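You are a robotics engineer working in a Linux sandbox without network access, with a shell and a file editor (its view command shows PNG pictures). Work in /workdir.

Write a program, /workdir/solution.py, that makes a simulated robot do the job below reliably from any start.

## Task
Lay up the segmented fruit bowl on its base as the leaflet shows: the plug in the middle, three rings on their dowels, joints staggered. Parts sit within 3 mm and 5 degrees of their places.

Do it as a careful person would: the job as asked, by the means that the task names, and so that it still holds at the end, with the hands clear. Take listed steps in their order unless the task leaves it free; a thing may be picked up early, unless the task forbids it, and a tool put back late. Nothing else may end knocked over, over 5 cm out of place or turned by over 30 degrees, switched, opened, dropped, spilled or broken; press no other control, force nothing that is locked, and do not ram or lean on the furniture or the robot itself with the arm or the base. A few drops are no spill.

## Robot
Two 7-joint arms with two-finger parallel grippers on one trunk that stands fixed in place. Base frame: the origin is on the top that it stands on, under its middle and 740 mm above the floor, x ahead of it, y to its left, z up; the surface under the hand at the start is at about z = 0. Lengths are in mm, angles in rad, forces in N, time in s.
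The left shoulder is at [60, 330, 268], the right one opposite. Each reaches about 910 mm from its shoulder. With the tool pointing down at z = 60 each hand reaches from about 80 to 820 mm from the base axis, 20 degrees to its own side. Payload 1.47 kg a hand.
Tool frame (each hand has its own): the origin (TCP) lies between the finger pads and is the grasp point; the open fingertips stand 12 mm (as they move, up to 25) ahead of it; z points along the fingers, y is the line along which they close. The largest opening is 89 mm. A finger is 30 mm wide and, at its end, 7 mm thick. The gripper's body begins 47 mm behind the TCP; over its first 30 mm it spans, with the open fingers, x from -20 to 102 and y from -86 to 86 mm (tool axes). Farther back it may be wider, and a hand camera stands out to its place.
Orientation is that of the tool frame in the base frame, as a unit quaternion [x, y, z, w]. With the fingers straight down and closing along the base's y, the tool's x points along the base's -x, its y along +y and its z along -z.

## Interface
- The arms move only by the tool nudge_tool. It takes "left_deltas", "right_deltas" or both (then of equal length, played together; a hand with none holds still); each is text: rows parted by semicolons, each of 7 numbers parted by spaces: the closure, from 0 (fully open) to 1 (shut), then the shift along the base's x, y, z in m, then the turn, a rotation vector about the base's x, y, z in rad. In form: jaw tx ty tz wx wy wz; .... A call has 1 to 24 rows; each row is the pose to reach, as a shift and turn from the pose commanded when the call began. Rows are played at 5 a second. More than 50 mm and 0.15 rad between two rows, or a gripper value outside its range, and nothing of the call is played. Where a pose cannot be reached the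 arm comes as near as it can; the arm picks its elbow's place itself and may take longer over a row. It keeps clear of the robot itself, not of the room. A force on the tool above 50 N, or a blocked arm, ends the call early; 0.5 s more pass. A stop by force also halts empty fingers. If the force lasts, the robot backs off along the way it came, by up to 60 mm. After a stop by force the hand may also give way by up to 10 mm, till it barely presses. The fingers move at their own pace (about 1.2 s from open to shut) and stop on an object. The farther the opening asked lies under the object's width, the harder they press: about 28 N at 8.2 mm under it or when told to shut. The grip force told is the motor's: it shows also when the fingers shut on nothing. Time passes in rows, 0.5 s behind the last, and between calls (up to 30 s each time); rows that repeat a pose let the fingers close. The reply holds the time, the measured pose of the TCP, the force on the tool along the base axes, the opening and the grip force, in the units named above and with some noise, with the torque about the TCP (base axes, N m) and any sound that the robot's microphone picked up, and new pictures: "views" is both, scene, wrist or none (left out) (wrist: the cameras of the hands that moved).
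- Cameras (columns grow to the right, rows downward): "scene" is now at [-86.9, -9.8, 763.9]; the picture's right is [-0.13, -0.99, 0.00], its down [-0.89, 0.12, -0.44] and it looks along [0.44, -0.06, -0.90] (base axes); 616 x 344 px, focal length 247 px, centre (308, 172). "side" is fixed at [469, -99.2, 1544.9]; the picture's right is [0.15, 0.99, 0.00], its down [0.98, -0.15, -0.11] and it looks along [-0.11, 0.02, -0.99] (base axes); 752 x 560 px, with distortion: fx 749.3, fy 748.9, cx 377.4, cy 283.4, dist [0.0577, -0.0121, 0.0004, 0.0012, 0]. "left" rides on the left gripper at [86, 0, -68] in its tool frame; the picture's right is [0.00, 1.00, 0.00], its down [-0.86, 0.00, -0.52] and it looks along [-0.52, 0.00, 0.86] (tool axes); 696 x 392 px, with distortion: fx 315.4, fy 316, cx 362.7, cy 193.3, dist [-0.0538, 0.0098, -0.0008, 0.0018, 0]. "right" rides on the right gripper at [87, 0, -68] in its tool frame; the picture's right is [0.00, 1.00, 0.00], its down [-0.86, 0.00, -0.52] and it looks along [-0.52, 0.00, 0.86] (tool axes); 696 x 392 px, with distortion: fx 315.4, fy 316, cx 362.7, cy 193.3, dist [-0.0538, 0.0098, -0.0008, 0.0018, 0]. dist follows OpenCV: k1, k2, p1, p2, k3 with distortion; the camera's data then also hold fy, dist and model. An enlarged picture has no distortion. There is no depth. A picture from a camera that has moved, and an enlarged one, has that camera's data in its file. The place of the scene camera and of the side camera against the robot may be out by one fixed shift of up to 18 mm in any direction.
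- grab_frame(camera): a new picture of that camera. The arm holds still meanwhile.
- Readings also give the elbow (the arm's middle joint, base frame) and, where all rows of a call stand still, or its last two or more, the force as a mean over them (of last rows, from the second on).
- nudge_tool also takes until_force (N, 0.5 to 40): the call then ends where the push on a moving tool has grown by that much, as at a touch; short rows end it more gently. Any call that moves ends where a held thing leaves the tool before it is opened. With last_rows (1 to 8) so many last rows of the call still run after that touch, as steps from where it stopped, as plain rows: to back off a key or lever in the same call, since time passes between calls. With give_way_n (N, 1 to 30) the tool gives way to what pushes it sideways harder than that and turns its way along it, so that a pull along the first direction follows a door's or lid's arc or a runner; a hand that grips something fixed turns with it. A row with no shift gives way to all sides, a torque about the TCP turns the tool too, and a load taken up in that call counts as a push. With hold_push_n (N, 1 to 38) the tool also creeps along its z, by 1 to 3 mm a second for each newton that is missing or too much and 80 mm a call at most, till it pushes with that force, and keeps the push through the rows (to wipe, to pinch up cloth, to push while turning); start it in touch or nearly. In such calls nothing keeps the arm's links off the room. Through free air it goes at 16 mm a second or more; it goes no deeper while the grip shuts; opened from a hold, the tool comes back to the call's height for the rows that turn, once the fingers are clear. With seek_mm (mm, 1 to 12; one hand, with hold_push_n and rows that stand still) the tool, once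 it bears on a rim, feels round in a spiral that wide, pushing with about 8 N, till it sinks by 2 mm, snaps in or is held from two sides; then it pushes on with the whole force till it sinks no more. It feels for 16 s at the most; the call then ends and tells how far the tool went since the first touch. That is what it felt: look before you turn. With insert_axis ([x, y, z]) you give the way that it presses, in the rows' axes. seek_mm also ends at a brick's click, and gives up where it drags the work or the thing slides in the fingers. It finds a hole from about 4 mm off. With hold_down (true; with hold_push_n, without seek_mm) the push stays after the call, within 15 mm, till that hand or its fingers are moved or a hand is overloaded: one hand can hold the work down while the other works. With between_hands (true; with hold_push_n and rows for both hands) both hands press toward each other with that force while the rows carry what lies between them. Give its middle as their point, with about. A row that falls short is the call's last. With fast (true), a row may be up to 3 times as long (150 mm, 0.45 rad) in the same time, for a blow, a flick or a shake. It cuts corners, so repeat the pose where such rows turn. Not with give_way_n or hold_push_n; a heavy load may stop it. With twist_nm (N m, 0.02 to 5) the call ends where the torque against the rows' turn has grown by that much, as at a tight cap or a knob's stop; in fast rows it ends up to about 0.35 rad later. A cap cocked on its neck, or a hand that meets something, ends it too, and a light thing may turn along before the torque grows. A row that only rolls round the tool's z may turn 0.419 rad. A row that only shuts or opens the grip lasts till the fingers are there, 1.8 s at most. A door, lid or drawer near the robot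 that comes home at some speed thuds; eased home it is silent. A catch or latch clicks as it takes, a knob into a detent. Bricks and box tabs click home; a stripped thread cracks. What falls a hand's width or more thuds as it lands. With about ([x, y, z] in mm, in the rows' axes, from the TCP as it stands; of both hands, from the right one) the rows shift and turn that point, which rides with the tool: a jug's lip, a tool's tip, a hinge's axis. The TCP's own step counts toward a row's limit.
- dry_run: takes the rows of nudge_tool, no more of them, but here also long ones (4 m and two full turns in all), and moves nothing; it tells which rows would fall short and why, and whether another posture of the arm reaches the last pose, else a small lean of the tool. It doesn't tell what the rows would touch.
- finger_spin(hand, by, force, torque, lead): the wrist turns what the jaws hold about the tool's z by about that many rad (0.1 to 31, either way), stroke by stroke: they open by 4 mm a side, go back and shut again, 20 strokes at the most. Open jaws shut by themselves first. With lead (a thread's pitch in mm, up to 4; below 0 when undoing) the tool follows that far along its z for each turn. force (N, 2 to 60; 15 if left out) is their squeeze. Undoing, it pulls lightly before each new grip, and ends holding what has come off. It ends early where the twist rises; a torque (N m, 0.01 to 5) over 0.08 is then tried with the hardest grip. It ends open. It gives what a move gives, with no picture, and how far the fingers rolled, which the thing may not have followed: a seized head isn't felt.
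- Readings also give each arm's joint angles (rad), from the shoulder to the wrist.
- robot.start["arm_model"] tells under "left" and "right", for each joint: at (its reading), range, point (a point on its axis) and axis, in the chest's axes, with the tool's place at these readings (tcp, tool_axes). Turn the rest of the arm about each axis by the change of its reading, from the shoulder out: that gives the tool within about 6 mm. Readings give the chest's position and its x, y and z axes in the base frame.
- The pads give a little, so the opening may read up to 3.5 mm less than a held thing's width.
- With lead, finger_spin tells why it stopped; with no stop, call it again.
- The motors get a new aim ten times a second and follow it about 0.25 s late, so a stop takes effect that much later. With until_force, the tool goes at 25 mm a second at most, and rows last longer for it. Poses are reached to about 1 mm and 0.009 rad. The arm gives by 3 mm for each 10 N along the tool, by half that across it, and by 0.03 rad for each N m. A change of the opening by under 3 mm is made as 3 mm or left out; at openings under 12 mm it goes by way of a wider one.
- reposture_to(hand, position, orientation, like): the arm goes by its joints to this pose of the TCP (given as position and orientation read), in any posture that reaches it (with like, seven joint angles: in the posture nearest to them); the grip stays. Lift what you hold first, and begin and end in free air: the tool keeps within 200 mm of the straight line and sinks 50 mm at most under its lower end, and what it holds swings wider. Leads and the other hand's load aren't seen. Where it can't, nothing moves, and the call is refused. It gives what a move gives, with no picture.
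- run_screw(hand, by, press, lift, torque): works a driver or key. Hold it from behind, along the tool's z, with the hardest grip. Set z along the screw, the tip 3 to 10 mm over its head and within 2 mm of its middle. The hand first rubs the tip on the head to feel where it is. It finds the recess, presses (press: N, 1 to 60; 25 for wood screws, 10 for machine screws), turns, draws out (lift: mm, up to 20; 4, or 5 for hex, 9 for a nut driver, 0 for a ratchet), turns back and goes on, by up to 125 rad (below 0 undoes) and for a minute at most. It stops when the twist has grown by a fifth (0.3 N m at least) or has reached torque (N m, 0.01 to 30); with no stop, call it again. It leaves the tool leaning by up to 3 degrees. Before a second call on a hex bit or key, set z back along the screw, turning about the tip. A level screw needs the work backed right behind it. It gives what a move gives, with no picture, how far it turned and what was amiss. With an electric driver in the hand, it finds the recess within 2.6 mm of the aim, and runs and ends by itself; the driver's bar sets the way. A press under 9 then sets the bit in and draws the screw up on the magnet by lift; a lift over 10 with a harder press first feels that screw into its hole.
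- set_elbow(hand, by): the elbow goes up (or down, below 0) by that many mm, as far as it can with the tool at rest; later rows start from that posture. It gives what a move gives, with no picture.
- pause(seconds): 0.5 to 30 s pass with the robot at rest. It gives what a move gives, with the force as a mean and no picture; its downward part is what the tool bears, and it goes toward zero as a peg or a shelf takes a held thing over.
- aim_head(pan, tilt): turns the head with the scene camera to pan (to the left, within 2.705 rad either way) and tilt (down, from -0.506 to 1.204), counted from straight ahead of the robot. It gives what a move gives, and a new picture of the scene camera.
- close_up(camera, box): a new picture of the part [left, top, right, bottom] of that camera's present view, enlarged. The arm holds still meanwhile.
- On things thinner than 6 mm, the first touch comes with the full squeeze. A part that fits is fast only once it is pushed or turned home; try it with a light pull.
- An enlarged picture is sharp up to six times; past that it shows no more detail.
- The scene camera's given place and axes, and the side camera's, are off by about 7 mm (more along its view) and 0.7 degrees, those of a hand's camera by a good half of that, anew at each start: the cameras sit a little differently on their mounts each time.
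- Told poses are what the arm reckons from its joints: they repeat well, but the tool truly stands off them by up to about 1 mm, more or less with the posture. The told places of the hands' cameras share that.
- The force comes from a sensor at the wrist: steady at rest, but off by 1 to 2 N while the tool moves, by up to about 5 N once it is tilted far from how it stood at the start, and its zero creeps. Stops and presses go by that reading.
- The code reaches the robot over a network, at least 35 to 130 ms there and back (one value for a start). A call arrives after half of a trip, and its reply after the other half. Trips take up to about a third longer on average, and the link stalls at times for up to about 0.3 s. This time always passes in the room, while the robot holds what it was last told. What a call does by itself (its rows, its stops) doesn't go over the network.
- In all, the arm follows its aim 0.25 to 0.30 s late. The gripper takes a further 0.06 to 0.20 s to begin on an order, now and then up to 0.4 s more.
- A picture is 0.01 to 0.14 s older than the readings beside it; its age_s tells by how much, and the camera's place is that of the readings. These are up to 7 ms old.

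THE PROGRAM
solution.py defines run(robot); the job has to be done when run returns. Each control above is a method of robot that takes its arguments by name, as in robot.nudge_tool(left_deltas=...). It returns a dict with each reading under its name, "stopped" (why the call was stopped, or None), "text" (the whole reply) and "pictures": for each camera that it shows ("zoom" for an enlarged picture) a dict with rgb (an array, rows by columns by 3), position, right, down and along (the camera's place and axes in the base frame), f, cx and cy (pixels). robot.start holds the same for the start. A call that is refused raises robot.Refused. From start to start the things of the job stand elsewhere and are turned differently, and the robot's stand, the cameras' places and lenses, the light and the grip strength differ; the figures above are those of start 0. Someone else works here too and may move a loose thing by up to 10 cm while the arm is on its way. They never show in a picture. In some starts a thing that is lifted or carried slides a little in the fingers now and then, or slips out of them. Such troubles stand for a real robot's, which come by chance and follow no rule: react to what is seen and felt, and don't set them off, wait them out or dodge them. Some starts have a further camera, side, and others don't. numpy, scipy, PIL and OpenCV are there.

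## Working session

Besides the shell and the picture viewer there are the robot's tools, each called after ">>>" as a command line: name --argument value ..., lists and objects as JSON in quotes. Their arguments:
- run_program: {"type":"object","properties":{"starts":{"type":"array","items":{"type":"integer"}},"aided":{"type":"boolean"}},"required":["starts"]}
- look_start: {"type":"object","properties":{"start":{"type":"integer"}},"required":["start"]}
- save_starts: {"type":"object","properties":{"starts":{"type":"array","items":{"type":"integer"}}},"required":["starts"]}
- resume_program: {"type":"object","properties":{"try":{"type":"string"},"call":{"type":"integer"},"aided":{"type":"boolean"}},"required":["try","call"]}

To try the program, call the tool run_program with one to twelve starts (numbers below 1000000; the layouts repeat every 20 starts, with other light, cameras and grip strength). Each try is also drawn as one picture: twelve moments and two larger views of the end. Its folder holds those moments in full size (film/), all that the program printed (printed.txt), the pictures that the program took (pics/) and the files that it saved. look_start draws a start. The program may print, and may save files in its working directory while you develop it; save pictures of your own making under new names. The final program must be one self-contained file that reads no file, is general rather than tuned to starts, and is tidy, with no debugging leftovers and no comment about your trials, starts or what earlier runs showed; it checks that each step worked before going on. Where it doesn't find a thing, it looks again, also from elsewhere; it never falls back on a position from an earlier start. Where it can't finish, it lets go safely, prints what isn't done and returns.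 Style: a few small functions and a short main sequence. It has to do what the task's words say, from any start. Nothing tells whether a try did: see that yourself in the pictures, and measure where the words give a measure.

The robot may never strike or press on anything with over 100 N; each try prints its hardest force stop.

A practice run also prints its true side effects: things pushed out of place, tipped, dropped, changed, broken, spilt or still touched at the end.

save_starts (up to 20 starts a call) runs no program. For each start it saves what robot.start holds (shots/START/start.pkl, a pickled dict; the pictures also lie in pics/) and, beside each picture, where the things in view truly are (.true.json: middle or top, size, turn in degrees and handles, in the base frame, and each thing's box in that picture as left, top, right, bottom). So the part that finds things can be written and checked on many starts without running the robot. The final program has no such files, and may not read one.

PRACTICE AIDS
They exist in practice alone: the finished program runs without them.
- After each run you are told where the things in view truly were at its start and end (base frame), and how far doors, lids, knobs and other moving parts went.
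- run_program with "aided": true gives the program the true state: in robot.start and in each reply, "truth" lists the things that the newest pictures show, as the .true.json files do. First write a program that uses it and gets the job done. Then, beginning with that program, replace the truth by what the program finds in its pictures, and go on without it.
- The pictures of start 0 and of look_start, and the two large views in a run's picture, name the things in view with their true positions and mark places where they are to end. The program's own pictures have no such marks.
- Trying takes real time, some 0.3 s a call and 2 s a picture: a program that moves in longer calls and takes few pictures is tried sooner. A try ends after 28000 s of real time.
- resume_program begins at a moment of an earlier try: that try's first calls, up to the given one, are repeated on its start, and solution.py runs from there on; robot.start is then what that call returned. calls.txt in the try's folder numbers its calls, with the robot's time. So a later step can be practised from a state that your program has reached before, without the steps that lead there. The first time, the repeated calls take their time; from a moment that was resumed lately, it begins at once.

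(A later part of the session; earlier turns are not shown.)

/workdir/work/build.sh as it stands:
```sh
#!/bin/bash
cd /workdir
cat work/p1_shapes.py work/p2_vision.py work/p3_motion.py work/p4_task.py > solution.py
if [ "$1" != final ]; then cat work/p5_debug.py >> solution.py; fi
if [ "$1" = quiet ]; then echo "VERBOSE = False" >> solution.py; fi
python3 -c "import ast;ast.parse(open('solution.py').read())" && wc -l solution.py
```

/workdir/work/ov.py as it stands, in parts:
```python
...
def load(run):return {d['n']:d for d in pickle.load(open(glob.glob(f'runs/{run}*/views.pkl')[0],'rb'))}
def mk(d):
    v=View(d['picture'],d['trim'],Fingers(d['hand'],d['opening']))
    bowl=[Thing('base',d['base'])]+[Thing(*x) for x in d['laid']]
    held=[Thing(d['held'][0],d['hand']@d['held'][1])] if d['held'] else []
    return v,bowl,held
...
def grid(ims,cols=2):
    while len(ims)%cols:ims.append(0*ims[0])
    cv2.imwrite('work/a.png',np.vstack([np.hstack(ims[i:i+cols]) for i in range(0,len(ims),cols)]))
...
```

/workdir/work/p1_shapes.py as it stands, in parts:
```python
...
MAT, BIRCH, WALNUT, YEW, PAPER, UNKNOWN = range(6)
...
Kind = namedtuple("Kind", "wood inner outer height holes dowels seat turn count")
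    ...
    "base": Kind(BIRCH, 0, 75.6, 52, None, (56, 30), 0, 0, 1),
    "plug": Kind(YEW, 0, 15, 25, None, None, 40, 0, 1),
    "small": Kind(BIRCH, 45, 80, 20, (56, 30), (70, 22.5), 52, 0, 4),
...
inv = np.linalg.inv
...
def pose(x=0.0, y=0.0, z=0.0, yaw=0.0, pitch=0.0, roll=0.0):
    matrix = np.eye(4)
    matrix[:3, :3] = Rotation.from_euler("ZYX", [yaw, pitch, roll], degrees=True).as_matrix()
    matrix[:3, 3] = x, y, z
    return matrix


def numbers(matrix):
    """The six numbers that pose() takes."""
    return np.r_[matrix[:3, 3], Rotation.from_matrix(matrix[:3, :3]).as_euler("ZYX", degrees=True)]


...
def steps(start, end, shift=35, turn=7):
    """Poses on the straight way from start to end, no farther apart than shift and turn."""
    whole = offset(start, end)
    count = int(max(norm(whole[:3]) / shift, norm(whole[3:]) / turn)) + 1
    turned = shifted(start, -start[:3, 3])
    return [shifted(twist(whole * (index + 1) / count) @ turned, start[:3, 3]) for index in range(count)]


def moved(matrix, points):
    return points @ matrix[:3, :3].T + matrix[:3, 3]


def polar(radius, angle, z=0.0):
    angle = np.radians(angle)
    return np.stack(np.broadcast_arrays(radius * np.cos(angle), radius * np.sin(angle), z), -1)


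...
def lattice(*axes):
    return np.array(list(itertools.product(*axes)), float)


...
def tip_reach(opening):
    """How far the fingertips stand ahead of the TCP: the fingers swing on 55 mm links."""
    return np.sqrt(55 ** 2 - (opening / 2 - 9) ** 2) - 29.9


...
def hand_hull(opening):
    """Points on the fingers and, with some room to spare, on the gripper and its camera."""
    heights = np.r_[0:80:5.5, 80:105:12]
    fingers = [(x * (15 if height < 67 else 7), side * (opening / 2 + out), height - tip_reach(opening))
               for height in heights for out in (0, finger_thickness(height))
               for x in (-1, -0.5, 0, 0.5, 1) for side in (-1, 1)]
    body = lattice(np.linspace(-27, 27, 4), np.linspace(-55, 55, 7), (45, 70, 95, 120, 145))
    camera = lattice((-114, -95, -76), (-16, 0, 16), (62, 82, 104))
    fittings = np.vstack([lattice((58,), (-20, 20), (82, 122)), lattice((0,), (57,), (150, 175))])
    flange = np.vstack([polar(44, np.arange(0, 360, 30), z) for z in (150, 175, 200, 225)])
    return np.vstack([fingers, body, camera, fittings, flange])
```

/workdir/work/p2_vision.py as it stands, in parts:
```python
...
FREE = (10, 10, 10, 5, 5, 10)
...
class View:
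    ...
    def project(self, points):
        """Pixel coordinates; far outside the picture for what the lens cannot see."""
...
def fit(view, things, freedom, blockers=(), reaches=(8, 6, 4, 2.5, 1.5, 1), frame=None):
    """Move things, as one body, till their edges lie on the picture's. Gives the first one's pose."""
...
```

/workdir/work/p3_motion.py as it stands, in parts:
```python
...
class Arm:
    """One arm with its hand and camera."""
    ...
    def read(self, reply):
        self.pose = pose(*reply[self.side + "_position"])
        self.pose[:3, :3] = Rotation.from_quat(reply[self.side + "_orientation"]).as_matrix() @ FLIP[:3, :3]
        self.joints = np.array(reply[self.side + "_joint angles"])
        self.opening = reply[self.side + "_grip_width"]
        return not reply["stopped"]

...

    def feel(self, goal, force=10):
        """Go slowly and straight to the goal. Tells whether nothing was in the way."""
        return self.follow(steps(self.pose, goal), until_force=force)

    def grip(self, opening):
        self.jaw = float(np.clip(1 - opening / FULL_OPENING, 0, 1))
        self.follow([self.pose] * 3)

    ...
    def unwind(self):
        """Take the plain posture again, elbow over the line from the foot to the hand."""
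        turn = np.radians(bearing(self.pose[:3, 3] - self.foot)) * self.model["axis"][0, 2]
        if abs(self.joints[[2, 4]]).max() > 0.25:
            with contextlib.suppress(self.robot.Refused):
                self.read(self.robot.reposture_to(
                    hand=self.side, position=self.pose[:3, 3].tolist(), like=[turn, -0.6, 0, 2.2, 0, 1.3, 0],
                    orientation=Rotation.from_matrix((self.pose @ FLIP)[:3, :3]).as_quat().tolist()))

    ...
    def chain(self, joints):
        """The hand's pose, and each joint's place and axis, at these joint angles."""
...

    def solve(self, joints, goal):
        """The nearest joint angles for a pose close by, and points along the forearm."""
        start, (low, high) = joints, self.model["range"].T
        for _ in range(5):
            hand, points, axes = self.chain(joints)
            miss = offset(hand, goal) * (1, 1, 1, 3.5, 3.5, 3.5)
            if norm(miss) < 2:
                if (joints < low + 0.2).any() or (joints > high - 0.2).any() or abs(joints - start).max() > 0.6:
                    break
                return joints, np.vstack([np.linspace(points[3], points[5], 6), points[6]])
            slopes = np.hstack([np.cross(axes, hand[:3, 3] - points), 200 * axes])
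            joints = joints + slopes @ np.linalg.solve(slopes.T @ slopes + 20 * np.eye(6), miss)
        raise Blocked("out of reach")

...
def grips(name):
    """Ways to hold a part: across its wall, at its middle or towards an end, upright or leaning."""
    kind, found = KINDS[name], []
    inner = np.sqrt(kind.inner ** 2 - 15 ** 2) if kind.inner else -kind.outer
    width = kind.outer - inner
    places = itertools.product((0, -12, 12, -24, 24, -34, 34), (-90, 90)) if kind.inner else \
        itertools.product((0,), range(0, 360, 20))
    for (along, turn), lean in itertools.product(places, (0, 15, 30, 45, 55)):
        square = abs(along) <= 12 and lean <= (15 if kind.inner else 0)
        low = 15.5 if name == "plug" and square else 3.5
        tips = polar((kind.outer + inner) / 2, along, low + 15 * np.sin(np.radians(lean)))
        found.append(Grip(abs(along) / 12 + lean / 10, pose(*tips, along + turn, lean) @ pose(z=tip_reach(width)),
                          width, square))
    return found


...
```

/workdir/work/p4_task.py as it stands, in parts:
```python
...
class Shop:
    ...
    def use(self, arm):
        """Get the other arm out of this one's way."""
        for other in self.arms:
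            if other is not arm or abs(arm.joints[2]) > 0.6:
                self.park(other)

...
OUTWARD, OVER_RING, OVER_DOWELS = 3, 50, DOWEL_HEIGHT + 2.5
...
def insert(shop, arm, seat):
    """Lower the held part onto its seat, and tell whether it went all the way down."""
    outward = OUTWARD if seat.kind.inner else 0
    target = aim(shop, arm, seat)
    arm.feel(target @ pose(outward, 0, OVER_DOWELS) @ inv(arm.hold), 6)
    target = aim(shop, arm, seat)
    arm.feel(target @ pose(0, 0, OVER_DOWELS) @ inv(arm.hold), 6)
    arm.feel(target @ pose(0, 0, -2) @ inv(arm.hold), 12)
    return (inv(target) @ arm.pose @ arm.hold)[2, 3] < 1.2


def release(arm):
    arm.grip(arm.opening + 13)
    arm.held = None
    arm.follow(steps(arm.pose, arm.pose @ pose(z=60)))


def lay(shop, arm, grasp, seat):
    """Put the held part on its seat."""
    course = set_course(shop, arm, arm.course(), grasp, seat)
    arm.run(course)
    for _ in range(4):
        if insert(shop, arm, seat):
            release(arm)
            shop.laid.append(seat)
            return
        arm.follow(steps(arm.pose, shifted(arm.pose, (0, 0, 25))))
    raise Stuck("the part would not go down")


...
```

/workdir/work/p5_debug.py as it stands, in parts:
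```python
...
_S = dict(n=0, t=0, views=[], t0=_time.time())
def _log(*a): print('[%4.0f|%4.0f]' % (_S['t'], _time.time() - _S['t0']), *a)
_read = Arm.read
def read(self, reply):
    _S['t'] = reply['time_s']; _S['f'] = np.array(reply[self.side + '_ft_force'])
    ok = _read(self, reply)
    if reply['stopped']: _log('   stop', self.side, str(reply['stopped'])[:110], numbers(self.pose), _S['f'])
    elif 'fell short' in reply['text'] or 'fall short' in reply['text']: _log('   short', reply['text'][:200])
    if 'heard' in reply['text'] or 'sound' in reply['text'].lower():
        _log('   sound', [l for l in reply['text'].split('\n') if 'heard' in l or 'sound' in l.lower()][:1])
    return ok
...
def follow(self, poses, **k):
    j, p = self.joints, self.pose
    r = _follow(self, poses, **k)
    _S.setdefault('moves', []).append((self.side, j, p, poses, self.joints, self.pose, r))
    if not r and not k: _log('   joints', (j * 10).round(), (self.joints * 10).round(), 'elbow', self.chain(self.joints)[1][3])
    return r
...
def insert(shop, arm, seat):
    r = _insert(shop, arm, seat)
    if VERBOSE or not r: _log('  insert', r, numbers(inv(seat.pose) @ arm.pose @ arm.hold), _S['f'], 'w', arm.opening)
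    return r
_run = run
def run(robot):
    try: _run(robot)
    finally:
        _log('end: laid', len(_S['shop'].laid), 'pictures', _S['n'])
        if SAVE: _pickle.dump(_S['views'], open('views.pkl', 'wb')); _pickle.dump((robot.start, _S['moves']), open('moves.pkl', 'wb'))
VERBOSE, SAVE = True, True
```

>>> run_program --starts '[18]'

```text
start 18: the program ran to its end; ended at 131 s after 90 calls; force stops 0; side effects: bowl plug is still touched; picture: runs/008_start18/film.png
truly, at the start (base frame, mm): yew plug middle [465.0, 129.0, 13.0], turned 51.0 degrees; small birch segment middle [212.0, 209.0, 16.0], turned -130.0 degrees; small birch segment middle [389.0, 522.0, 16.0], turned 22.0 degrees; small birch segment middle [206.0, -243.0, 16.0], turned -82.0 degrees; small birch segment middle [267.0, -95.0, 16.0], turned 171.0 degrees; medium walnut segment middle [261.0, 477.0, 16.0], turned 31.0 degrees; medium walnut segment middle [460.0, 342.0, 16.0], turned 4.0 degrees; medium walnut segment middle [371.0, -75.0, 16.0], turned 6.0 degrees; medium walnut segment middle [509.0, -299.0, 16.0], turned -74.0 degrees; large birch segment middle [382.0, 294.0, 10.0], turned 1.0 degrees; large birch segment middle [528.0, 471.0, 10.0], turned 79.0 degrees; large birch segment middle [138.0, -47.0, 10.0], turned 0.0 degrees; large birch segment middle [360.0, -284.0, 10.0], turned -18.0 degrees; bowl leaflet middle [629.0, 105.0, 133.0], turned -90.0 degrees
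truly, at the end (base frame, mm): yew plug middle [330.0, 517.0, 283.0], turned -135.0 degrees; small birch segment middle [212.0, 209.0, 16.0], turned -130.0 degrees; small birch segment middle [389.0, 522.0, 16.0], turned 22.0 degrees; small birch segment middle [206.0, -243.0, 16.0], turned -82.0 degrees; small birch segment middle [267.0, -95.0, 16.0], turned 171.0 degrees; medium walnut segment middle [261.0, 477.0, 16.0], turned 31.0 degrees; medium walnut segment middle [460.0, 342.0, 16.0], turned 4.0 degrees; medium walnut segment middle [371.0, -75.0, 16.0], turned 6.0 degrees; medium walnut segment middle [509.0, -299.0, 16.0], turned -74.0 degrees; large birch segment middle [382.0, 294.0, 10.0], turned 1.0 degrees; large birch segment middle [528.0, 471.0, 10.0], turned 79.0 degrees; large birch segment middle [138.0, -47.0, 10.0], turned 0.0 degrees; large birch segment middle [360.0, -284.0, 10.0], turned -18.0 degrees; rack leaflet middle [322.0, 841.0, 133.0], turned 180.0 degrees
393, 293] m[468, 342] s[395, 523] m[268, 479] m[511, -308] l[371, -288] m[380, -75] s[262, -95] s[208, -249]
[  86|  68] LAY plug [465. 129.] left phi 0 lean 0 w 30 open 44 pull 0 cost 0.0 -> [350. 107.  52.] 1.7s
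[  95|  73]  note 11 13 missing []
[ 107|  83]    held 12 plug [ 1.2  0.5 -1.4 -0.2  1.  -0. ] 0.86 76
[ 107|  83]    fit 12 base [-0.   0.1 -0.4  0.1 -0.  -0. ] 0.77 305
[ 109|  85]    held 13 plug [0.2 0.1 0.  0.  0.  0. ] 0.91 76
[ 109|  85]    fit 13 base [-0.2  0.2 -0.5 -0.2 -0.   0. ] 0.70 305
[ 112|  87]    stop left stopped in row 1 (left hand): the force on the tool changed by as much as was asked; the commanded pose now li [350.7 106.4  91.   80.1  -1.2  -0.1] [ 0.   0.2 -0.1]
[ 112|  87]   insert False [ 0.9 -0.4  9.2 -0.3 -0.1 -0.1] [ 0.   0.2 -0.1] w 29.9
[ 112|  88]    held 14 plug [-0.3 -0.3  1.8  1.7  3.2 -0.3] 0.77 74
[ 112|  88]    fit 14 base [-0.   0.2 -0.3 -0.1 -0.1  0. ] 0.70 284
[ 114|  90]    held 15 plug [ 0.1  0.1 -0.   0.  -0.  -0. ] 0.86 74
[ 114|  90]    fit 15 base [ 0.   0.3 -0.2 -0.2 -0.   0. ] 0.67 299
[ 116|  92]    stop left stopped in row 1 (left hand): the force on the tool changed by as much as was asked; the commanded pose now li [350.4 105.7  90.3  78.3  -4.4   0.5] [-0.4  0.2  0.7]
[ 116|  92]   insert False [ 0.8 -0.2 10.4 -0.3 -0.1  0.1] [-0.4  0.2  0.7] w 29.9
[ 117|  93]    held 16 plug [-0.2  0.1 -0.1  0.   0.1 -0. ] 0.78 74
[ 117|  93]    fit 16 base [-0.2  0.1 -0.3 -0.  -0.   0. ] 0.70 291
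[ 118|  95]    held 17 plug [ 0.2  0.   0.   0.   0.1 -0. ] 0.81 74
[ 118|  95]    fit 17 base [-0.1  0.3 -0.3 -0.2 -0.   0. ] 0.70 298
[ 120|  97]    stop left stopped in row 1 (left hand): the force on the tool changed by as much as was asked; the commanded pose now li [350.1 105.5  90.1  78.3  -4.6   0.1] [-0.4  0.5  0.4]
[ 120|  97]   insert False [ 0.6 -0.2 10.  -0.4 -0.2 -0.4] [-0.4  0.5  0.4] w 29.9
[ 121|  98]    held 18 plug [ 0.3 -0.   0.1  0.   0.1 -0. ] 0.76 74
[ 121|  98]    fit 18 base [-0.   0.1 -0.1 -0.1 -0.1  0. ] 0.71 291
[ 123| 100]    held 19 plug [-0.1  0.1 -0.   0.   0.1 -0. ] 0.78 74
[ 123| 100]    fit 19 base [-0.2  0.2 -0.3 -0.2 -0.   0. ] 0.70 299
[ 125| 102]    stop left stopped in row 1 (left hand): the force on the tool changed by as much as was asked; the commanded pose now li [350.  105.6  90.   78.5  -4.6   0.4] [-0.3  0.1  0.3]
[ 125| 102]   insert False [ 0.9  0.2 10.  -0.2  0.  -0.1] [-0.3  0.1  0.3] w 29.9
Not done: the part would not go down
[ 131| 107] end: laid 0 pictures 19
```

```bash
cd /workdir && grep -n "10[5-9]\.\|11[0-3]\." runs/008_start18/calls.txt | head -20; cat > work/e_plug.py <<'E'

def run(robot):
    np.set_printoptions(precision=1, suppress=True, linewidth=200)
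    a=Arm.__new__(Arm);a.robot,a.side,a.jaw=robot,'left',1.0
    a.read(robot.start);p0=a.pose.copy();print(numbers(p0))
    def rel(d,n=3,**k):
        r=robot.nudge_tool(left_deltas=';'.join(['1 %f %f %f 0 0 0'%tuple(np.array(d)/1000)]*n),views='none',**k);a.read(r)
        print(d,numbers(a.pose),r['left_ft_force'],r['left_ft_torque'],r['left_grip_width'],r['left_finger_force'],r['stopped']);return r
    for i in range(16):
        r=rel((0,0,-1))
        if abs(r['left_ft_force'][2])>36:break
    print(r['text'])
    robot.close_up(camera='left',box=[250,170,480,340])
E
cat work/p1_shapes.py work/p2_vision.py work/p3_motion.py work/e_plug.py > solution.py
```

```text
62:62 106.6 s nudge_tool
63:63 107.4 s nudge_tool
64:64 107.4 s grab_frame
65:65 109.4 s nudge_tool
66:66 109.5 s grab_frame
67:67 110.3 s nudge_tool
68:68 111.5 s nudge_tool
69:69 112.3 s nudge_tool
70:70 112.4 s grab_frame
71:71 113.9 s nudge_tool
72:72 113.9 s grab_frame
```

>>> resume_program --try "008_start18" --call 67

```text
start 18: the program ran to its end; ended at 129 s after 17 calls; force stops 0; side effects: bowl plug is still touched; picture: runs/009_start18/film.png
truly, at the start (base frame, mm): yew plug middle [465.0, 129.0, 13.0], turned 51.0 degrees; small birch segment middle [212.0, 209.0, 16.0], turned -130.0 degrees; small birch segment middle [389.0, 522.0, 16.0], turned 22.0 degrees; small birch segment middle [206.0, -243.0, 16.0], turned -82.0 degrees; small birch segment middle [267.0, -95.0, 16.0], turned 171.0 degrees; medium walnut segment middle [261.0, 477.0, 16.0], turned 31.0 degrees; medium walnut segment middle [460.0, 342.0, 16.0], turned 4.0 degrees; medium walnut segment middle [371.0, -75.0, 16.0], turned 6.0 degrees; medium walnut segment middle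 [509.0, -299.0, 16.0], turned -74.0 degrees; large birch segment middle [382.0, 294.0, 10.0], turned 1.0 degrees; large birch segment middle [528.0, 471.0, 10.0], turned 79.0 degrees; large birch segment middle [138.0, -47.0, 10.0], turned 0.0 degrees; large birch segment middle [360.0, -284.0, 10.0], turned -18.0 degrees; bowl leaflet middle [629.0, 105.0, 133.0], turned -90.0 degrees
truly, at the end (base frame, mm): yew plug middle [350.0, 106.0, 59.0], turned 89.0 degrees; small birch segment middle [212.0, 209.0, 16.0], turned -130.0 degrees; small birch segment middle [389.0, 522.0, 16.0], turned 22.0 degrees; small birch segment middle [206.0, -243.0, 16.0], turned -82.0 degrees; small birch segment middle [267.0, -95.0, 16.0], turned 171.0 degrees; medium walnut segment middle [261.0, 477.0, 16.0], turned 31.0 degrees; medium walnut segment middle [460.0, 342.0, 16.0], turned 4.0 degrees; medium walnut segment middle [371.0, -75.0, 16.0], turned 6.0 degrees; medium walnut segment middle [509.0, -299.0, 16.0], turned -74.0 degrees; large birch segment middle [382.0, 294.0, 10.0], turned 1.0 degrees; large birch segment middle [528.0, 471.0, 10.0], turned 79.0 degrees; large birch segment middle [138.0, -47.0, 10.0], turned 0.0 degrees; large birch segment middle [360.0, -284.0, 10.0], turned -18.0 degrees; bowl leaflet middle [629.0, 105.0, 133.0], turned -90.0 degrees
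] 29.9 24.8 None
(0, 0, -1) [350.4 106.5  94.1  80.6  -1.    0.3] [-0.2, 0.0, -0.1] [0.0, -0.02, 0.01] 29.9 24.8 None
(0, 0, -1) [350.5 106.5  92.8  80.6  -1.    0.3] [-0.1, 0.3, -0.2] [-0.04, -0.02, 0.01] 29.9 25.1 None
(0, 0, -1) [350.1 106.7  91.7  80.6  -1.    0.3] [-0.1, 0.1, -0.2] [-0.01, -0.02, 0.01] 29.9 25.1 None
(0, 0, -1) [350.4 106.8  91.4  80.7  -1.    0.2] [0.1, 1.3, 1.7] [-0.04, -0.02, 0.01] 29.9 25.1 None
(0, 0, -1) [350.4 106.7  91.3  80.7  -1.2   0.3] [-0.8, 3.5, 3.9] [0.01, 0.01, 0.02] 29.9 24.5 None
(0, 0, -1) [350.4 106.8  91.2  80.7  -1.1   0.4] [-1.8, 4.3, 6.5] [0.02, 0.04, 0.01] 29.9 24.8 None
(0, 0, -1) [350.9 106.6  90.1  80.7  -1.2   0.3] [-1.4, 3.7, 5.5] [0.08, 0.03, 0.02] 29.9 25.0 None
(0, 0, -1) [350.7 106.8  88.9  80.6  -1.1   0.3] [-1.5, 2.1, 5.6] [0.06, 0.05, 0.0] 29.9 24.6 None
(0, 0, -1) [350.8 106.7  88.8  80.6  -1.2   0.3] [-2.7, 4.4, 8.8] [0.12, 0.1, 0.0] 29.9 24.8 None
(0, 0, -1) [350.8 106.7  88.8  80.6  -1.2   0.3] [-2.6, 4.5, 8.7] [0.11, 0.1, -0.01] 29.9 24.7 None
(0, 0, -1) [350.8 106.6  88.7  80.6  -1.3   0.5] [-3.8, 5.5, 11.5] [0.12, 0.13, -0.01] 29.9 25.1 None
(0, 0, -1) [350.9 106.7  87.8  80.6  -1.1   0.4] [-3.8, 3.9, 11.4] [0.06, 0.13, -0.01] 29.9 25.7 None
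(0, 0, -1) [350.8 106.6  86.9  80.6  -1.3   0.5] [-4.0, 5.5, 12.2] [0.13, 0.13, 0.0] 29.9 24.9 None
(0, 0, -1) [350.8 106.5  86.5  80.6  -1.3   0.5] [-4.9, 6.2, 14.5] [0.14, 0.18, 0.0] 29.9 24.6 None
(0, 0, -1) [350.8 106.6  86.4  80.6  -1.2   0.3] [-5.3, 4.8, 16.0] [0.11, 0.21, 0.0] 29.9 24.8 None
time_s: 129.4
left_position: [350.8, 106.6, 86.4]
left_orientation: [-0.647, 0.763, 0.009, 0.006]
left_ft_force: [-5.3, 4.8, 16.0]
left_mean force: [-5.47, 4.94, 16.11]
left_ft_torque: [0.11, 0.21, 0.0]
left_grip_width: 29.9
left_finger_force: 24.8
left_joint angles: [0.182, -0.089, 0.485, 2.585, 0.045, 0.651, -1.107]
left_elbow: [75.9, 302.0, 563.9]
right_position: [329.8, -302.4, 309.6]
right_orientation: [0.999, 0.047, 0.001, -0.002]
right_ft_force: [0.4, -0.2, 0.1]
right_mean force: [0.37, -0.18, 0.16]
right_ft_torque: [0.04, 0.07, 0.0]
right_grip_width: 88.7
right_finger_force: 0.0
right_joint angles: [-0.134, -0.735, 0.162, 2.417, 0.113, 1.452, -0.12]
right_elbow: [-96.0, -300.0, 519.9]
left joints allow a turn about the tool's z of: [1.92, -4.189]
chest position: [-0.0, 0.0, 268.0]
chest axes: [[1.0, 0.0, 0.0002], [0.0, 1.0, 0.0001], [-0.0002, -0.0001, 1.0]]
head pan, tilt: [0.171, 1.059]
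hardest press of base, trunk or arm so far: 61 N
stops so far: 2
```

```bash
cd /workdir && cat > work/e_plug.py <<'E'

def run(robot):
    np.set_printoptions(precision=1, suppress=True, linewidth=200)
    a=Arm.__new__(Arm);a.robot,a.side,a.jaw=robot,'left',1.0
    a.read(robot.start);p0=a.pose.copy();print(numbers(p0))
    def rel(d,n=3,jaw=1,**k):
        r=robot.nudge_tool(left_deltas=';'.join(['%f %f %f %f 0 0 0'%(jaw,*(np.array(d)/1000))]*n),views='none',**k);a.read(r)
        print(d,numbers(a.pose),r['left_ft_force'],r['left_grip_width'],r['stopped']);return r
    rel((0,0,-7));robot.close_up(camera='left',box=[250,170,480,340])
    rel((0,0,0),jaw=0.5);robot.close_up(camera='left',box=[250,170,480,340])
    rel((0,0,30),jaw=0.5);robot.close_up(camera='left',box=[250,130,480,300])
    rel((0,0,0),jaw=1)
    for i in range(12):
        r=rel((0,0,-12 if i==0 else -3))
        if abs(r['left_ft_force'][2])>30:break
    rel((0,0,40));robot.close_up(camera='left',box=[250,130,480,300])
E
cat work/p1_shapes.py work/p2_vision.py work/p3_motion.py work/e_plug.py > solution.py
cat > work/t_moves.py <<'E'
exec(open('work/p1_shapes.py').read()+open('work/p2_vision.py').read()+open('work/p3_motion.py').read());exec(open('work/common.py').read())
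np.set_printoptions(precision=2,suppress=True,linewidth=200)
class R: pass
r=R();r.start,moves=pickle.load(open(glob.glob(f'runs/{sys.argv[1]}*/moves.pkl')[0],'rb'))
arms={s:Arm(r,s) for s in('left','right')}
for side,j0,p0,poses,j1,p1,ok in moves:
    if len(poses)<5:continue
    a=arms[side];j=j0
    for g in poses:
        try:j,_=a.solve(j,g)
        except Blocked:break
    print(side[0],len(poses),ok,numbers(p1)[:4].round(),'J',j1,'pred J3 %.2f from %.2f'%(j[2],j0[2]),'elbow',a.chain(j1)[1][3].round())
E
python3 work/t_moves.py 008; grep -n "stop\|differ" runs/008_start18/printed.txt | cut -c1-220 | head -5
```

```text
r 27 True [ 331. -297.  310. -173.] J [-0.05 -0.72  0.12  2.41  0.08  1.45 -0.09] pred J3 0.12 from -0.03 elbow [ -94. -315.  523.]
l 18 True [378.  65. 282. 114.] J [ 0.89 -0.22 -0.18  2.11 -0.04  1.25 -0.43] pred J3 -0.21 from -0.49 elbow [ 59. 346. 565.]
l 14 True [348. 110. 191.  24.] J [ 1.07 -0.35 -0.4   2.48 -0.15  0.99 -1.94] pred J3 -0.37 from -0.18 elbow [ 52. 388. 560.]
l 25 True [ 363.  114.  182. -176.] J [ 0.66 -0.27 -0.04  2.46 -0.01  0.95  0.7 ] pred J3 -0.05 from -0.40 elbow [ 39. 349. 564.]
l 13 True [362. 166. 282. -96.] J [ 0.41 -0.46  0.07  2.33  0.04  1.27  1.93] pred J3 0.08 from -0.04 elbow [-18. 360. 554.]
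l 12 True [ 330.  517.  310. -146.] J [ 0.28 -0.69 -0.65  2.26 -0.39  1.47  0.4 ] pred J3 -0.63 from 0.07 elbow [-79. 403. 521.]
r 18 True [ 397.  131.  283. -154.] J [ 0.44  0.39  0.64  1.45 -0.24  1.38  0.63] pred J3 0.68 from 0.12 elbow [ 183. -237.  523.]
r 18 True [ 330. -304.  310. -174.] J [-0.08 -0.73  0.12  2.42  0.09  1.45 -0.1 ] pred J3 0.12 from 0.64 elbow [ -96. -311.  521.]
r 17 True [355.  97. 190. 116.] J [ 0.14  0.31  0.91  1.9  -0.28  1.07  2.28] pred J3 0.95 from 0.12 elbow [ 173. -272.  537.]
r 17 True [ 329. -303.  310. -174.] J [-0.11 -0.73  0.15  2.41  0.1   1.46 -0.11] pred J3 0.17 from 0.91 elbow [ -95. -305.  521.]
r 18 True [351. 114. 183. -84.] J [ 0.44  0.29  0.6   1.87 -0.18  1.04 -0.56] pred J3 0.63 from 0.15 elbow [ 160. -250.  537.]
r 13 True [298. 109. 282.  -4.] J [ 0.32  0.1   0.79  1.8  -0.07  1.27 -1.95] pred J3 0.80 from 0.60 elbow [ 111. -274.  556.]
r 27 True [ 330. -303.  310. -175.] J [-0.43 -0.79  0.36  2.41  0.25  1.49 -0.29] pred J3 0.34 from 0.79 elbow [ -89. -240.  509.]
r 27 False [ 359. -255.  318. -148.] J [ 0.27 -0.59 -0.01  2.31 -0.02  1.42 -0.3 ] pred J3 0.22 from -0.01 elbow [ -54. -361.  541.]
r 17 True [447.  12. 332. 105.] J [ 0.28  0.15  0.49  1.58 -0.07  1.44  2.08] pred J3 0.50 from -0.01 elbow [ 140. -281.  551.]
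r 14 True [ 537. -201.  315. -164.] J [-0.06  0.06  0.33  1.73 -0.01  1.36  0.  ] pred J3 0.35 from 0.49 elbow [ 127. -317.  558.]
r 8 True [ 329. -303.  310. -175.] J [-0.13 -0.74  0.16  2.42  0.12  1.45 -0.12] pred J3 0.16 from 0.33 elbow [ -97. -300.  519.]
l 27 True [465. 128. 125.  41.] J [ 0.13  0.09  0.33  2.26 -0.03  0.8  -1.93] pred J3 0.36 from 0.02 elbow [133. 303. 555.]
l 6 True [350. 107. 150.  80.] J [ 0.2  -0.26  0.45  2.52  0.15  0.86 -1.22] pred J3 0.45 from 0.34 elbow [ 27. 314. 563.]
l 21 True [ 330.  517.  310. -145.] J [-0.59 -0.51 -0.02  2.28 -0.01  1.38  0.01] pred J3 -0.01 from 0.49 elbow [-22. 276. 549.]
3:[  64|  45]    stop right stopped (right hand): the arm was blocked (forearm on something outside); the commanded pose is now the measur [ 327.  -306.   314.8 -175.2    0.4    0.4] [ 0.4  0.  -0.1]
4:[  66|  46]    stop right stopped in row 6 (right hand): the arm was blocked; the commanded pose is now the measured one [ 358.7 -254.6  317.9 -147.7   -0.2    0.6] [ 0.1 -0.1  0.1]
23:[ 112|  87]    stop left stopped in row 1 (left hand): the force on the tool changed by as much as was asked; the commanded pose now li [350.7 106.4  91.   80.1  -1.2  -0.1] [ 0.   0.2 -0.1]
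29:[ 116|  92]    stop left stopped in row 1 (left hand): the force on the tool changed by as much as was asked; the commanded pose now li [350.4 105.7  90.3  78.3  -4.4   0.5] [-0.4  0.2  0.7]
35:[ 120|  97]    stop left stopped in row 1 (left hand): the force on the tool changed by as much as was asked; the commanded pose now li [350.1 105.5  90.1  78.3  -4.6   0.1] [-0.4  0.5  0.4]
```

>>> resume_program --try "008_start18" --call 67

```text
start 18: the program ran to its end; ended at 131 s after 20 calls; force stops 0; side effects: none; picture: runs/010_start18/film.png
truly, at the start (base frame, mm): yew plug middle [465.0, 129.0, 13.0], turned 51.0 degrees; small birch segment middle [212.0, 209.0, 16.0], turned -130.0 degrees; small birch segment middle [389.0, 522.0, 16.0], turned 22.0 degrees; small birch segment middle [206.0, -243.0, 16.0], turned -82.0 degrees; small birch segment middle [267.0, -95.0, 16.0], turned 171.0 degrees; medium walnut segment middle [261.0, 477.0, 16.0], turned 31.0 degrees; medium walnut segment middle [460.0, 342.0, 16.0], turned 4.0 degrees; medium walnut segment middle [371.0, -75.0, 16.0], turned 6.0 degrees; medium walnut segment middle [509.0, -299.0, 16.0], turned -74.0 degrees; large birch segment middle [382.0, 294.0, 10.0], turned 1.0 degrees; large birch segment middle [528.0, 471.0, 10.0], turned 79.0 degrees; large birch segment middle [138.0, -47.0, 10.0], turned 0.0 degrees; large birch segment middle [360.0, -284.0, 10.0], turned -18.0 degrees; bowl leaflet middle [629.0, 105.0, 133.0], turned -90.0 degrees
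truly, at the end (base frame, mm): yew plug middle [351.0, 107.0, 56.0], turned 90.0 degrees; small birch segment middle [212.0, 209.0, 16.0], turned -130.0 degrees; small birch segment middle [389.0, 522.0, 16.0], turned 22.0 degrees; small birch segment middle [206.0, -243.0, 16.0], turned -82.0 degrees; small birch segment middle [267.0, -95.0, 16.0], turned 171.0 degrees; medium walnut segment middle [261.0, 477.0, 16.0], turned 31.0 degrees; medium walnut segment middle [460.0, 342.0, 16.0], turned 4.0 degrees; medium walnut segment middle [371.0, -75.0, 16.0], turned 6.0 degrees; medium walnut segment middle [509.0, -299.0, 16.0], turned -74.0 degrees; large birch segment middle [382.0, 294.0, 10.0], turned 1.0 degrees; large birch segment middle [528.0, 471.0, 10.0], turned 79.0 degrees; large birch segment middle [138.0, -47.0, 10.0], turned 0.0 degrees; large birch segment middle [360.0, -284.0, 10.0], turned -18.0 degrees; bowl leaflet middle [629.0, 105.0, 133.0], turned -90.0 degrees
[350.5 106.5  96.2  80.7  -1.    0.3]
(0, 0, -7) [350.8 106.8  91.1  80.8  -1.1   0.3] [-1.2, 2.8, 3.5] 29.9 None
(0, 0, 0) [350.8 106.8  91.   80.6  -1.    0.3] [0.0, 0.3, -0.1] 44.9 None
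(0, 0, 30) [350.4 105.7 119.1  80.6  -1.    0.3] [-0.4, 0.1, 0.1] 44.9 None
(0, 0, 0) [350.3 106.1 118.9  80.6  -1.    0.3] [-0.2, 0.4, 0.0] 0.0 None
(0, 0, -12) [350.2 106.2 107.3  80.6  -1.    0.3] [0.1, 0.0, -0.1] 0.0 None
(0, 0, -3) [350.2 106.1 104.1  80.6  -1.    0.3] [0.0, 0.2, -0.1] 0.0 None
(0, 0, -3) [350.4 106.  101.1  80.6  -1.    0.3] [0.0, 0.2, 0.4] 0.0 None
(0, 0, -3) [351.2 105.5  99.9  80.6  -0.9   0.2] [-1.1, -0.5, 4.0] 0.0 None
(0, 0, -3) [350.9 105.4  97.9  80.6  -1.    0.2] [-1.0, 0.6, 6.5] 0.0 None
(0, 0, -3) [351.4 105.2  97.4  80.6  -1.    0.2] [-2.3, 1.6, 11.0] 0.0 None
(0, 0, -3) [351.7 105.3  94.8  80.7  -1.    0.2] [-2.4, 1.9, 12.5] 0.0 None
(0, 0, -3) [352.  105.6  93.8  80.6  -1.1   0.3] [-4.7, 3.0, 17.6] 0.0 None
(0, 0, -3) [352.1 105.2  92.5  80.6  -1.1   0.3] [-4.5, 4.9, 20.5] 0.0 None
(0, 0, -3) [352.1 105.2  92.4  80.6  -1.1   0.3] [-7.2, 7.1, 28.1] 0.0 None
(0, 0, -3) [352.1 105.1  92.3  80.6  -1.1   0.3] [-10.0, 9.4, 35.9] 0.0 None
(0, 0, 40) [350.1 106.  117.4  80.5  -1.    0.2] [-0.1, 0.2, -0.3] 0.0 None
```

```bash
cd /workdir && sed -n 36,46p runs/008_start18/calls.txt; ls runs/008_start18/film runs/010_start18/pics; cat > work/t_sock.py <<'E'
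exec(open('work/ov.py').read().split("if __name__")[0])
D=load('008');ims=[]
for n in (2,12):
    v,bowl,held=mk(D[n]);b=bowl[0];b.pose=fit(v,bowl,FREE,held).pose
    c=v.project(moved(b.pose,np.array([0,0,50.]))).round().astype(int);k=8;box=(c[0]-45,c[1]-45,c[0]+45,c[1]+45)
    im=cv2.resize(v.picture['rgb'][box[1]:box[3],box[0]:box[2],::-1],None,fx=k,fy=k,interpolation=cv2.INTER_CUBIC)
    im=np.clip(im*1.8,0,255).astype(np.uint8)
    for z,col in ((52,(255,0,0)),(44,(0,255,0)),(40,(0,0,255))):
        for q in ((v.project(moved(b.pose,polar(15.1,np.arange(0,360,9),z)))-box[:2]+.5)*k).astype(int):cv2.circle(im,tuple(map(int,q)),1,col,-1)
    ims.append(im)
grid(ims)
E
python3 work/t_sock.py
```

```text
36 55.4 s dry_run
37 60.0 s nudge_tool
38 62.0 s nudge_tool
39 64.4 s reposture_to
40 64.5 s dry_run
41 66.2 s nudge_tool
42 66.2 s dry_run
43 70.2 s nudge_tool
44 70.3 s grab_frame
45 79.5 s dry_run
46 82.9 s nudge_tool
runs/008_start18/film:
00_0s.png
01_15s.png
02_20s.png
03_30s.png
04_47s.png
05_62s.png
06_70s.png
07_86s.png
08_100s.png
09_112s.png
10_118s.png
11_131s.png

runs/010_start18/pics:
086_zoom.json
086_zoom.png
088_zoom.json
088_zoom.png
090_zoom.json
090_zoom.png
107_zoom.json
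107_zoom.png
```

View /workdir/runs/008_start18/film.png

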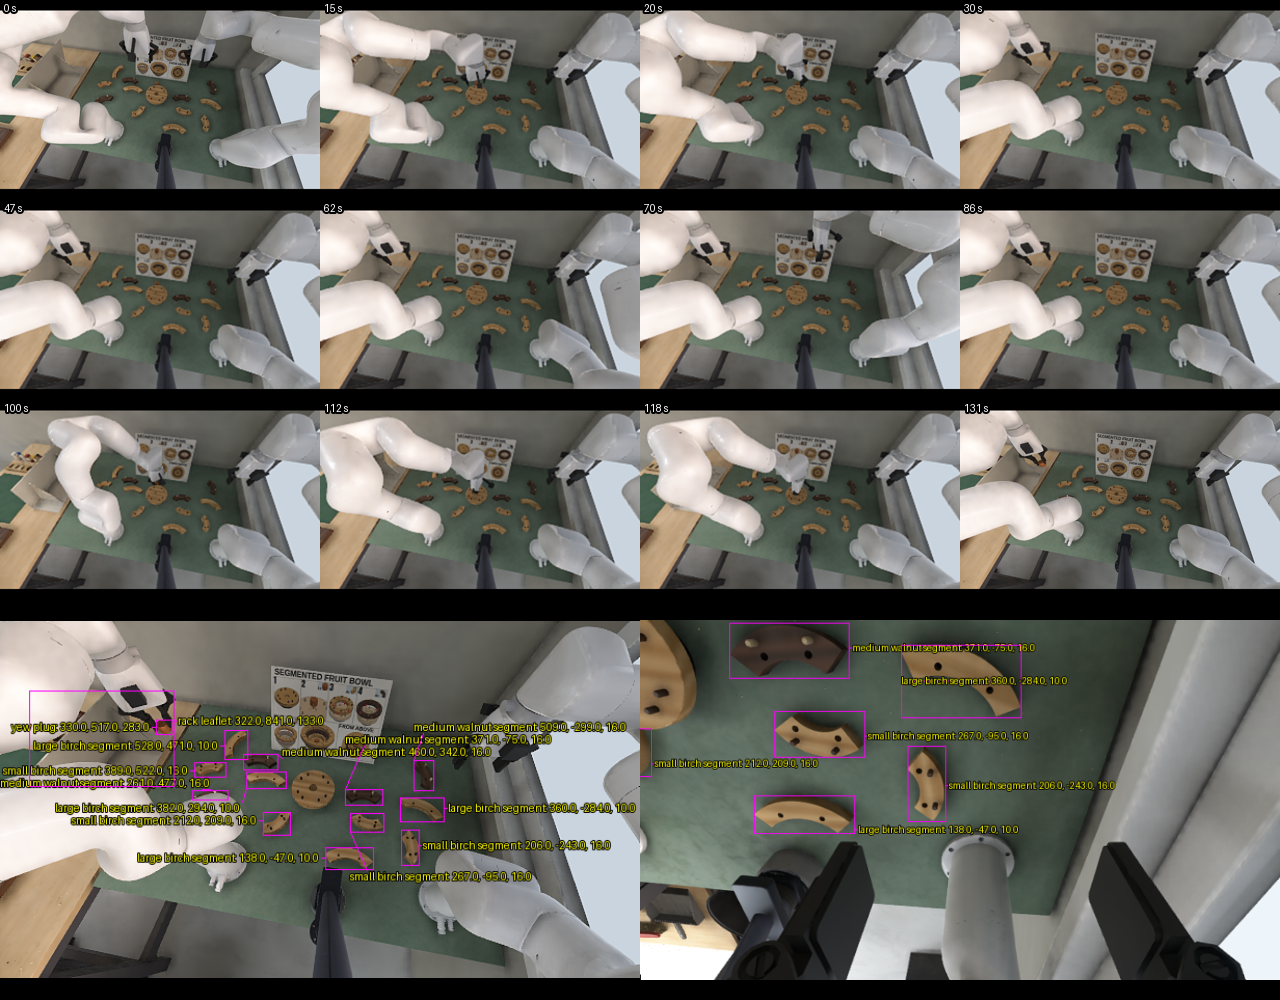

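View /workdir/work/a.png

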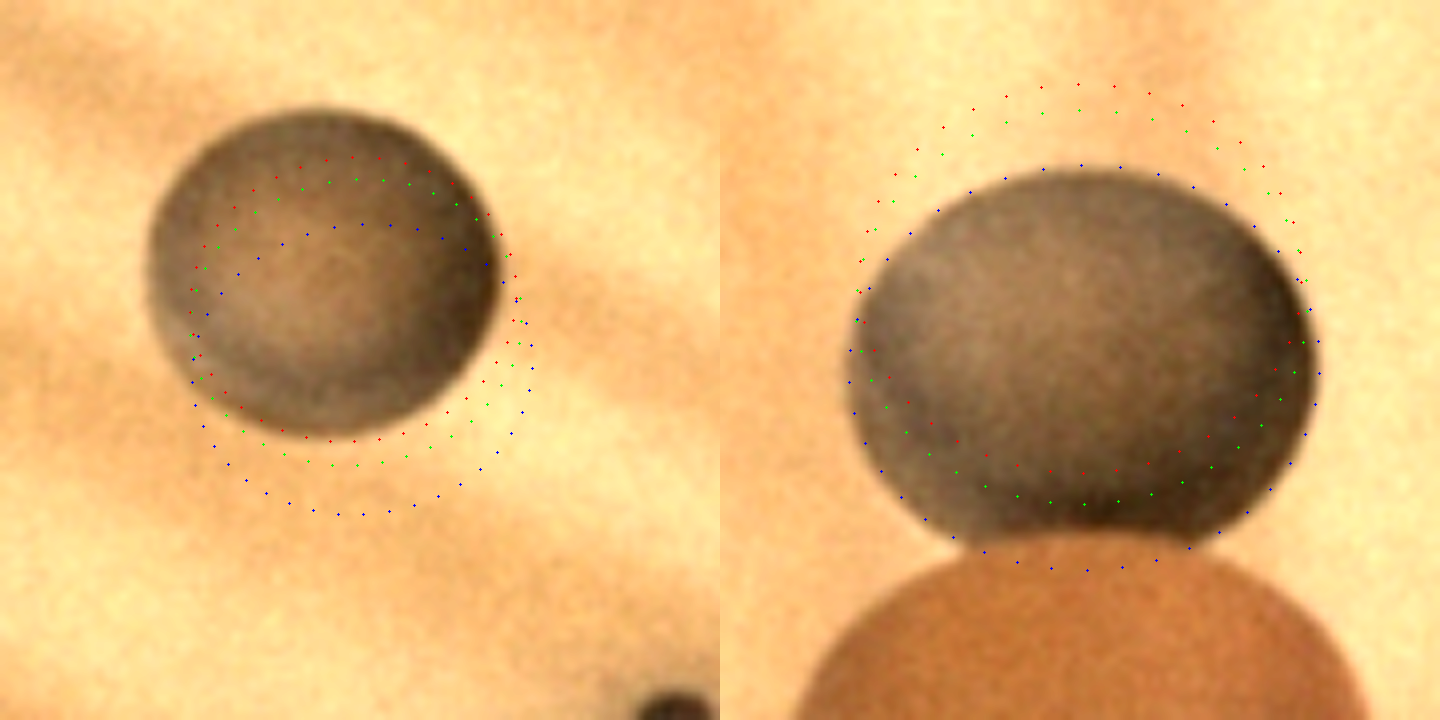

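```bash
cd /workdir && python3 - <<'E'
s=open('work/p1_shapes.py').read()
s=s.replace('"plug": Kind(YEW, 0, 15, 25, None, None, 40, 0, 1)','"plug": Kind(YEW, 0, 15, 25, None, None, 44, 0, 1)')
s=s.replace("lattice((0,), (57,), (150, 175))","lattice((0,), (-57, 57), (150, 175))")
open('work/p1_shapes.py','w').write(s)
s=open('work/p3_motion.py').read()
s=s.replace('''                return joints, np.vstack([np.linspace(points[3], points[5], 6), points[6]])
''','''                return joints, self.links(points, axes)
''')
s=s.replace('''    def solve(self, joints, goal):
        """The nearest joint angles for a pose close by, and points along the forearm."""''','''    def links(self, points, axes):
        """Middles of balls that fill the arm from the elbow on; elbow and wrist bulge outward."""
        elbow, wrist = points[3] + 68 * self.sign * axes[3], points[5] + 50 * self.sign * axes[5]
        waist = points[5] + 0.55 * axes[4] * ((points[3] - points[5]) @ axes[4])
        return np.vstack([points[[2, 3, 5, 6]], np.linspace(elbow, waist, 4), np.linspace(wrist, waist, 4)])

    def solve(self, joints, goal):
        """The nearest joint angles for a pose close by, and the links' places there."""''')
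s=s.replace('''        """Take the plain posture again, elbow over the line from the foot to the hand."""''','''        """Take the resting posture again, with the elbow a little inward."""''')
s=s.replace("if abs(self.joints[[2, 4]]).max() > 0.25:","if not 0.1 < self.joints[2] < 0.5:")
s=s.replace("like=[turn, -0.6, 0, 2.2, 0, 1.3, 0]","like=[turn - 0.4, -0.7, 0.3, 2.4, 0.2, 1.4, -0.2]")
s=s.replace('''    def feel(self, goal, force=10):
        """Go slowly and straight to the goal. Tells whether nothing was in the way."""
        return self.follow(steps(self.pose, goal), until_force=force)
''','''    def feel(self, goal, force=10, pace=5):
        """Go slowly and straight to the goal. Tells whether nothing was in the way."""
        return self.follow(steps(self.pose, goal, pace), until_force=force)

    def press(self, force):
        self.follow([self.pose] * 8, hold_push_n=force)
''')
s=s.replace('low = 15.5 if name == "plug" and square else 3.5','low = 11.5 if name == "plug" and square else 3.5')
open('work/p3_motion.py','w').write(s)
s=open('work/p4_task.py').read()
s=s.replace("if other is not arm or abs(arm.joints[2]) > 0.6:","if other is not arm or abs(arm.joints[2]) > 1.2:")
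s=s.replace('''    arm.feel(target @ pose(0, 0, OVER_DOWELS) @ inv(arm.hold), 6)
    arm.feel(target @ pose(0, 0, -2) @ inv(arm.hold), 12)
    return (inv(target) @ arm.pose @ arm.hold)[2, 3] < 1.2
''','''    arm.feel(target @ pose(0, 0, OVER_DOWELS) @ inv(arm.hold), 6)
    arm.feel(target @ pose(0, 0, -2) @ inv(arm.hold), 12, 1.5)
    return (inv(target) @ arm.pose @ arm.hold)[2, 3]


def press_home(arm, seat):
    """Press a part that sits tight down with the shut fingers. Tells how far it still stands up."""
    home = seat.pose @ pose(seat.pivot[0], 0, seat.kind.height + tip_reach(0))
    home = pose(*home[:3, 3], numbers(arm.pose)[3])
    arm.follow(steps(arm.pose, home @ pose(z=20)))
    arm.grip(0)
    arm.feel(home @ pose(z=-2), 5, 3)
    for force in (28, 38):
        arm.press(force)
        if arm.pose[2, 3] - home[2, 3] < 1:
            break
    left = arm.pose[2, 3] - home[2, 3]
    arm.follow(steps(arm.pose, home @ pose(z=50)))
    return left
''')
s=s.replace('''        if insert(shop, arm, seat):
            release(arm)
''','''        gap = insert(shop, arm, seat)
        if gap < (9.5 if seat.kind.inner else 6.5):
            release(arm)
            if gap > 1:
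                press_home(arm, seat)
''')
open('work/p4_task.py','w').write(s)
s=open('work/p5_debug.py').read()
s=s.replace("if VERBOSE or not r: _log('  insert', r,","if VERBOSE or r > 1: _log('  insert %.1f' % r,")
s=s.replace("_run = run","""_press_home = press_home
def press_home(arm, seat):
    r = _press_home(arm, seat); _log('  pressed %.1f' % r); return r
_run = run""")
s=s.replace("    ok = _read(self, reply)\n","    ok = _read(self, reply); _S['text'] = reply['text']\n")
s=s.replace("'pictures', _S['n'])","'pictures', _S['n'], [l for l in _S['text'].split('\\n') if 'hardest' in l])")
s=s.replace("if reply['stopped']: _log(","if reply['stopped'] and (VERBOSE or 'as much as was asked' not in reply['stopped']): _log(")
s=s.replace("str(reply['stopped'])[:110]","str(reply['stopped']).replace('the force on the tool changed by as much as was asked','touch').split(';')[0][:110]")
open('work/p5_debug.py','w').write(s)
E
work/build.sh
```

```text
1207 solution.py
```

>>> run_program --starts '[18]'

```text
start 18: the program crashed; ended at 11 s after 4 calls; force stops 0; side effects: none; picture: runs/011_start18/film.png
truly, at the start (base frame, mm): yew plug middle [465.0, 129.0, 13.0], turned 51.0 degrees; small birch segment middle [212.0, 209.0, 16.0], turned -130.0 degrees; small birch segment middle [389.0, 522.0, 16.0], turned 22.0 degrees; small birch segment middle [206.0, -243.0, 16.0], turned -82.0 degrees; small birch segment middle [267.0, -95.0, 16.0], turned 171.0 degrees; medium walnut segment middle [261.0, 477.0, 16.0], turned 31.0 degrees; medium walnut segment middle [460.0, 342.0, 16.0], turned 4.0 degrees; medium walnut segment middle [371.0, -75.0, 16.0], turned 6.0 degrees; medium walnut segment middle [509.0, -299.0, 16.0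], turned -74.0 degrees; large birch segment middle [382.0, 294.0, 10.0], turned 1.0 degrees; large birch segment middle [528.0, 471.0, 10.0], turned 79.0 degrees; large birch segment middle [138.0, -47.0, 10.0], turned 0.0 degrees; large birch segment middle [360.0, -284.0, 10.0], turned -18.0 degrees; bowl leaflet middle [629.0, 105.0, 133.0], turned -90.0 degrees
truly, at the end (base frame, mm): yew plug middle [465.0, 129.0, 13.0], turned 51.0 degrees; small birch segment middle [212.0, 209.0, 16.0], turned -130.0 degrees; small birch segment middle [389.0, 522.0, 16.0], turned 22.0 degrees; small birch segment middle [206.0, -243.0, 16.0], turned -82.0 degrees; small birch segment middle [267.0, -95.0, 16.0], turned 171.0 degrees; medium walnut segment middle [261.0, 477.0, 16.0], turned 31.0 degrees; medium walnut segment middle [460.0, 342.0, 16.0], turned 4.0 degrees; medium walnut segment middle [371.0, -75.0, 16.0], turned 6.0 degrees; medium walnut segment middle [509.0, -299.0, 16.0], turned -74.0 degrees; large birch segment middle [382.0, 294.0, 10.0], turned 1.0 degrees; large birch segment middle [528.0, 471.0, 10.0], turned 79.0 degrees; large birch segment middle [138.0, -47.0, 10.0], turned 0.0 degrees; large birch segment middle [360.0, -284.0, 10.0], turned -18.0 degrees; bowl leaflet middle [629.0, 105.0, 133.0], turned -90.0 degrees; rack leaflet middle [322.0, 841.0, 133.0], turned 180.0 degrees
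Not done: the left camera could not be set by the base
[  11|   7] end: laid 0 pictures 0 []
Traceback (most recent call last):
  File "solution.py", line 1203, in run
    try: _run(robot)
         ~~~~^^^^^^^
  File "solution.py", line 1111, in run
    shop.park(arm)
    ~~~~~~~~~^^^^^
  File "solution.py", line 805, in park
    self.go(arm, self.home(arm))
    ~~~~~~~^^^^^^^^^^^^^^^^^^^^^
  File "solution.py", line 793, in go
    course = arm.travel(arm.course(), goal, hand_hull(round(arm.opening)) if body is None else body,
  File "solution.py", line 705, in travel
    raise Blocked("no clear way")
<run_path>.Blocked: no clear way
```

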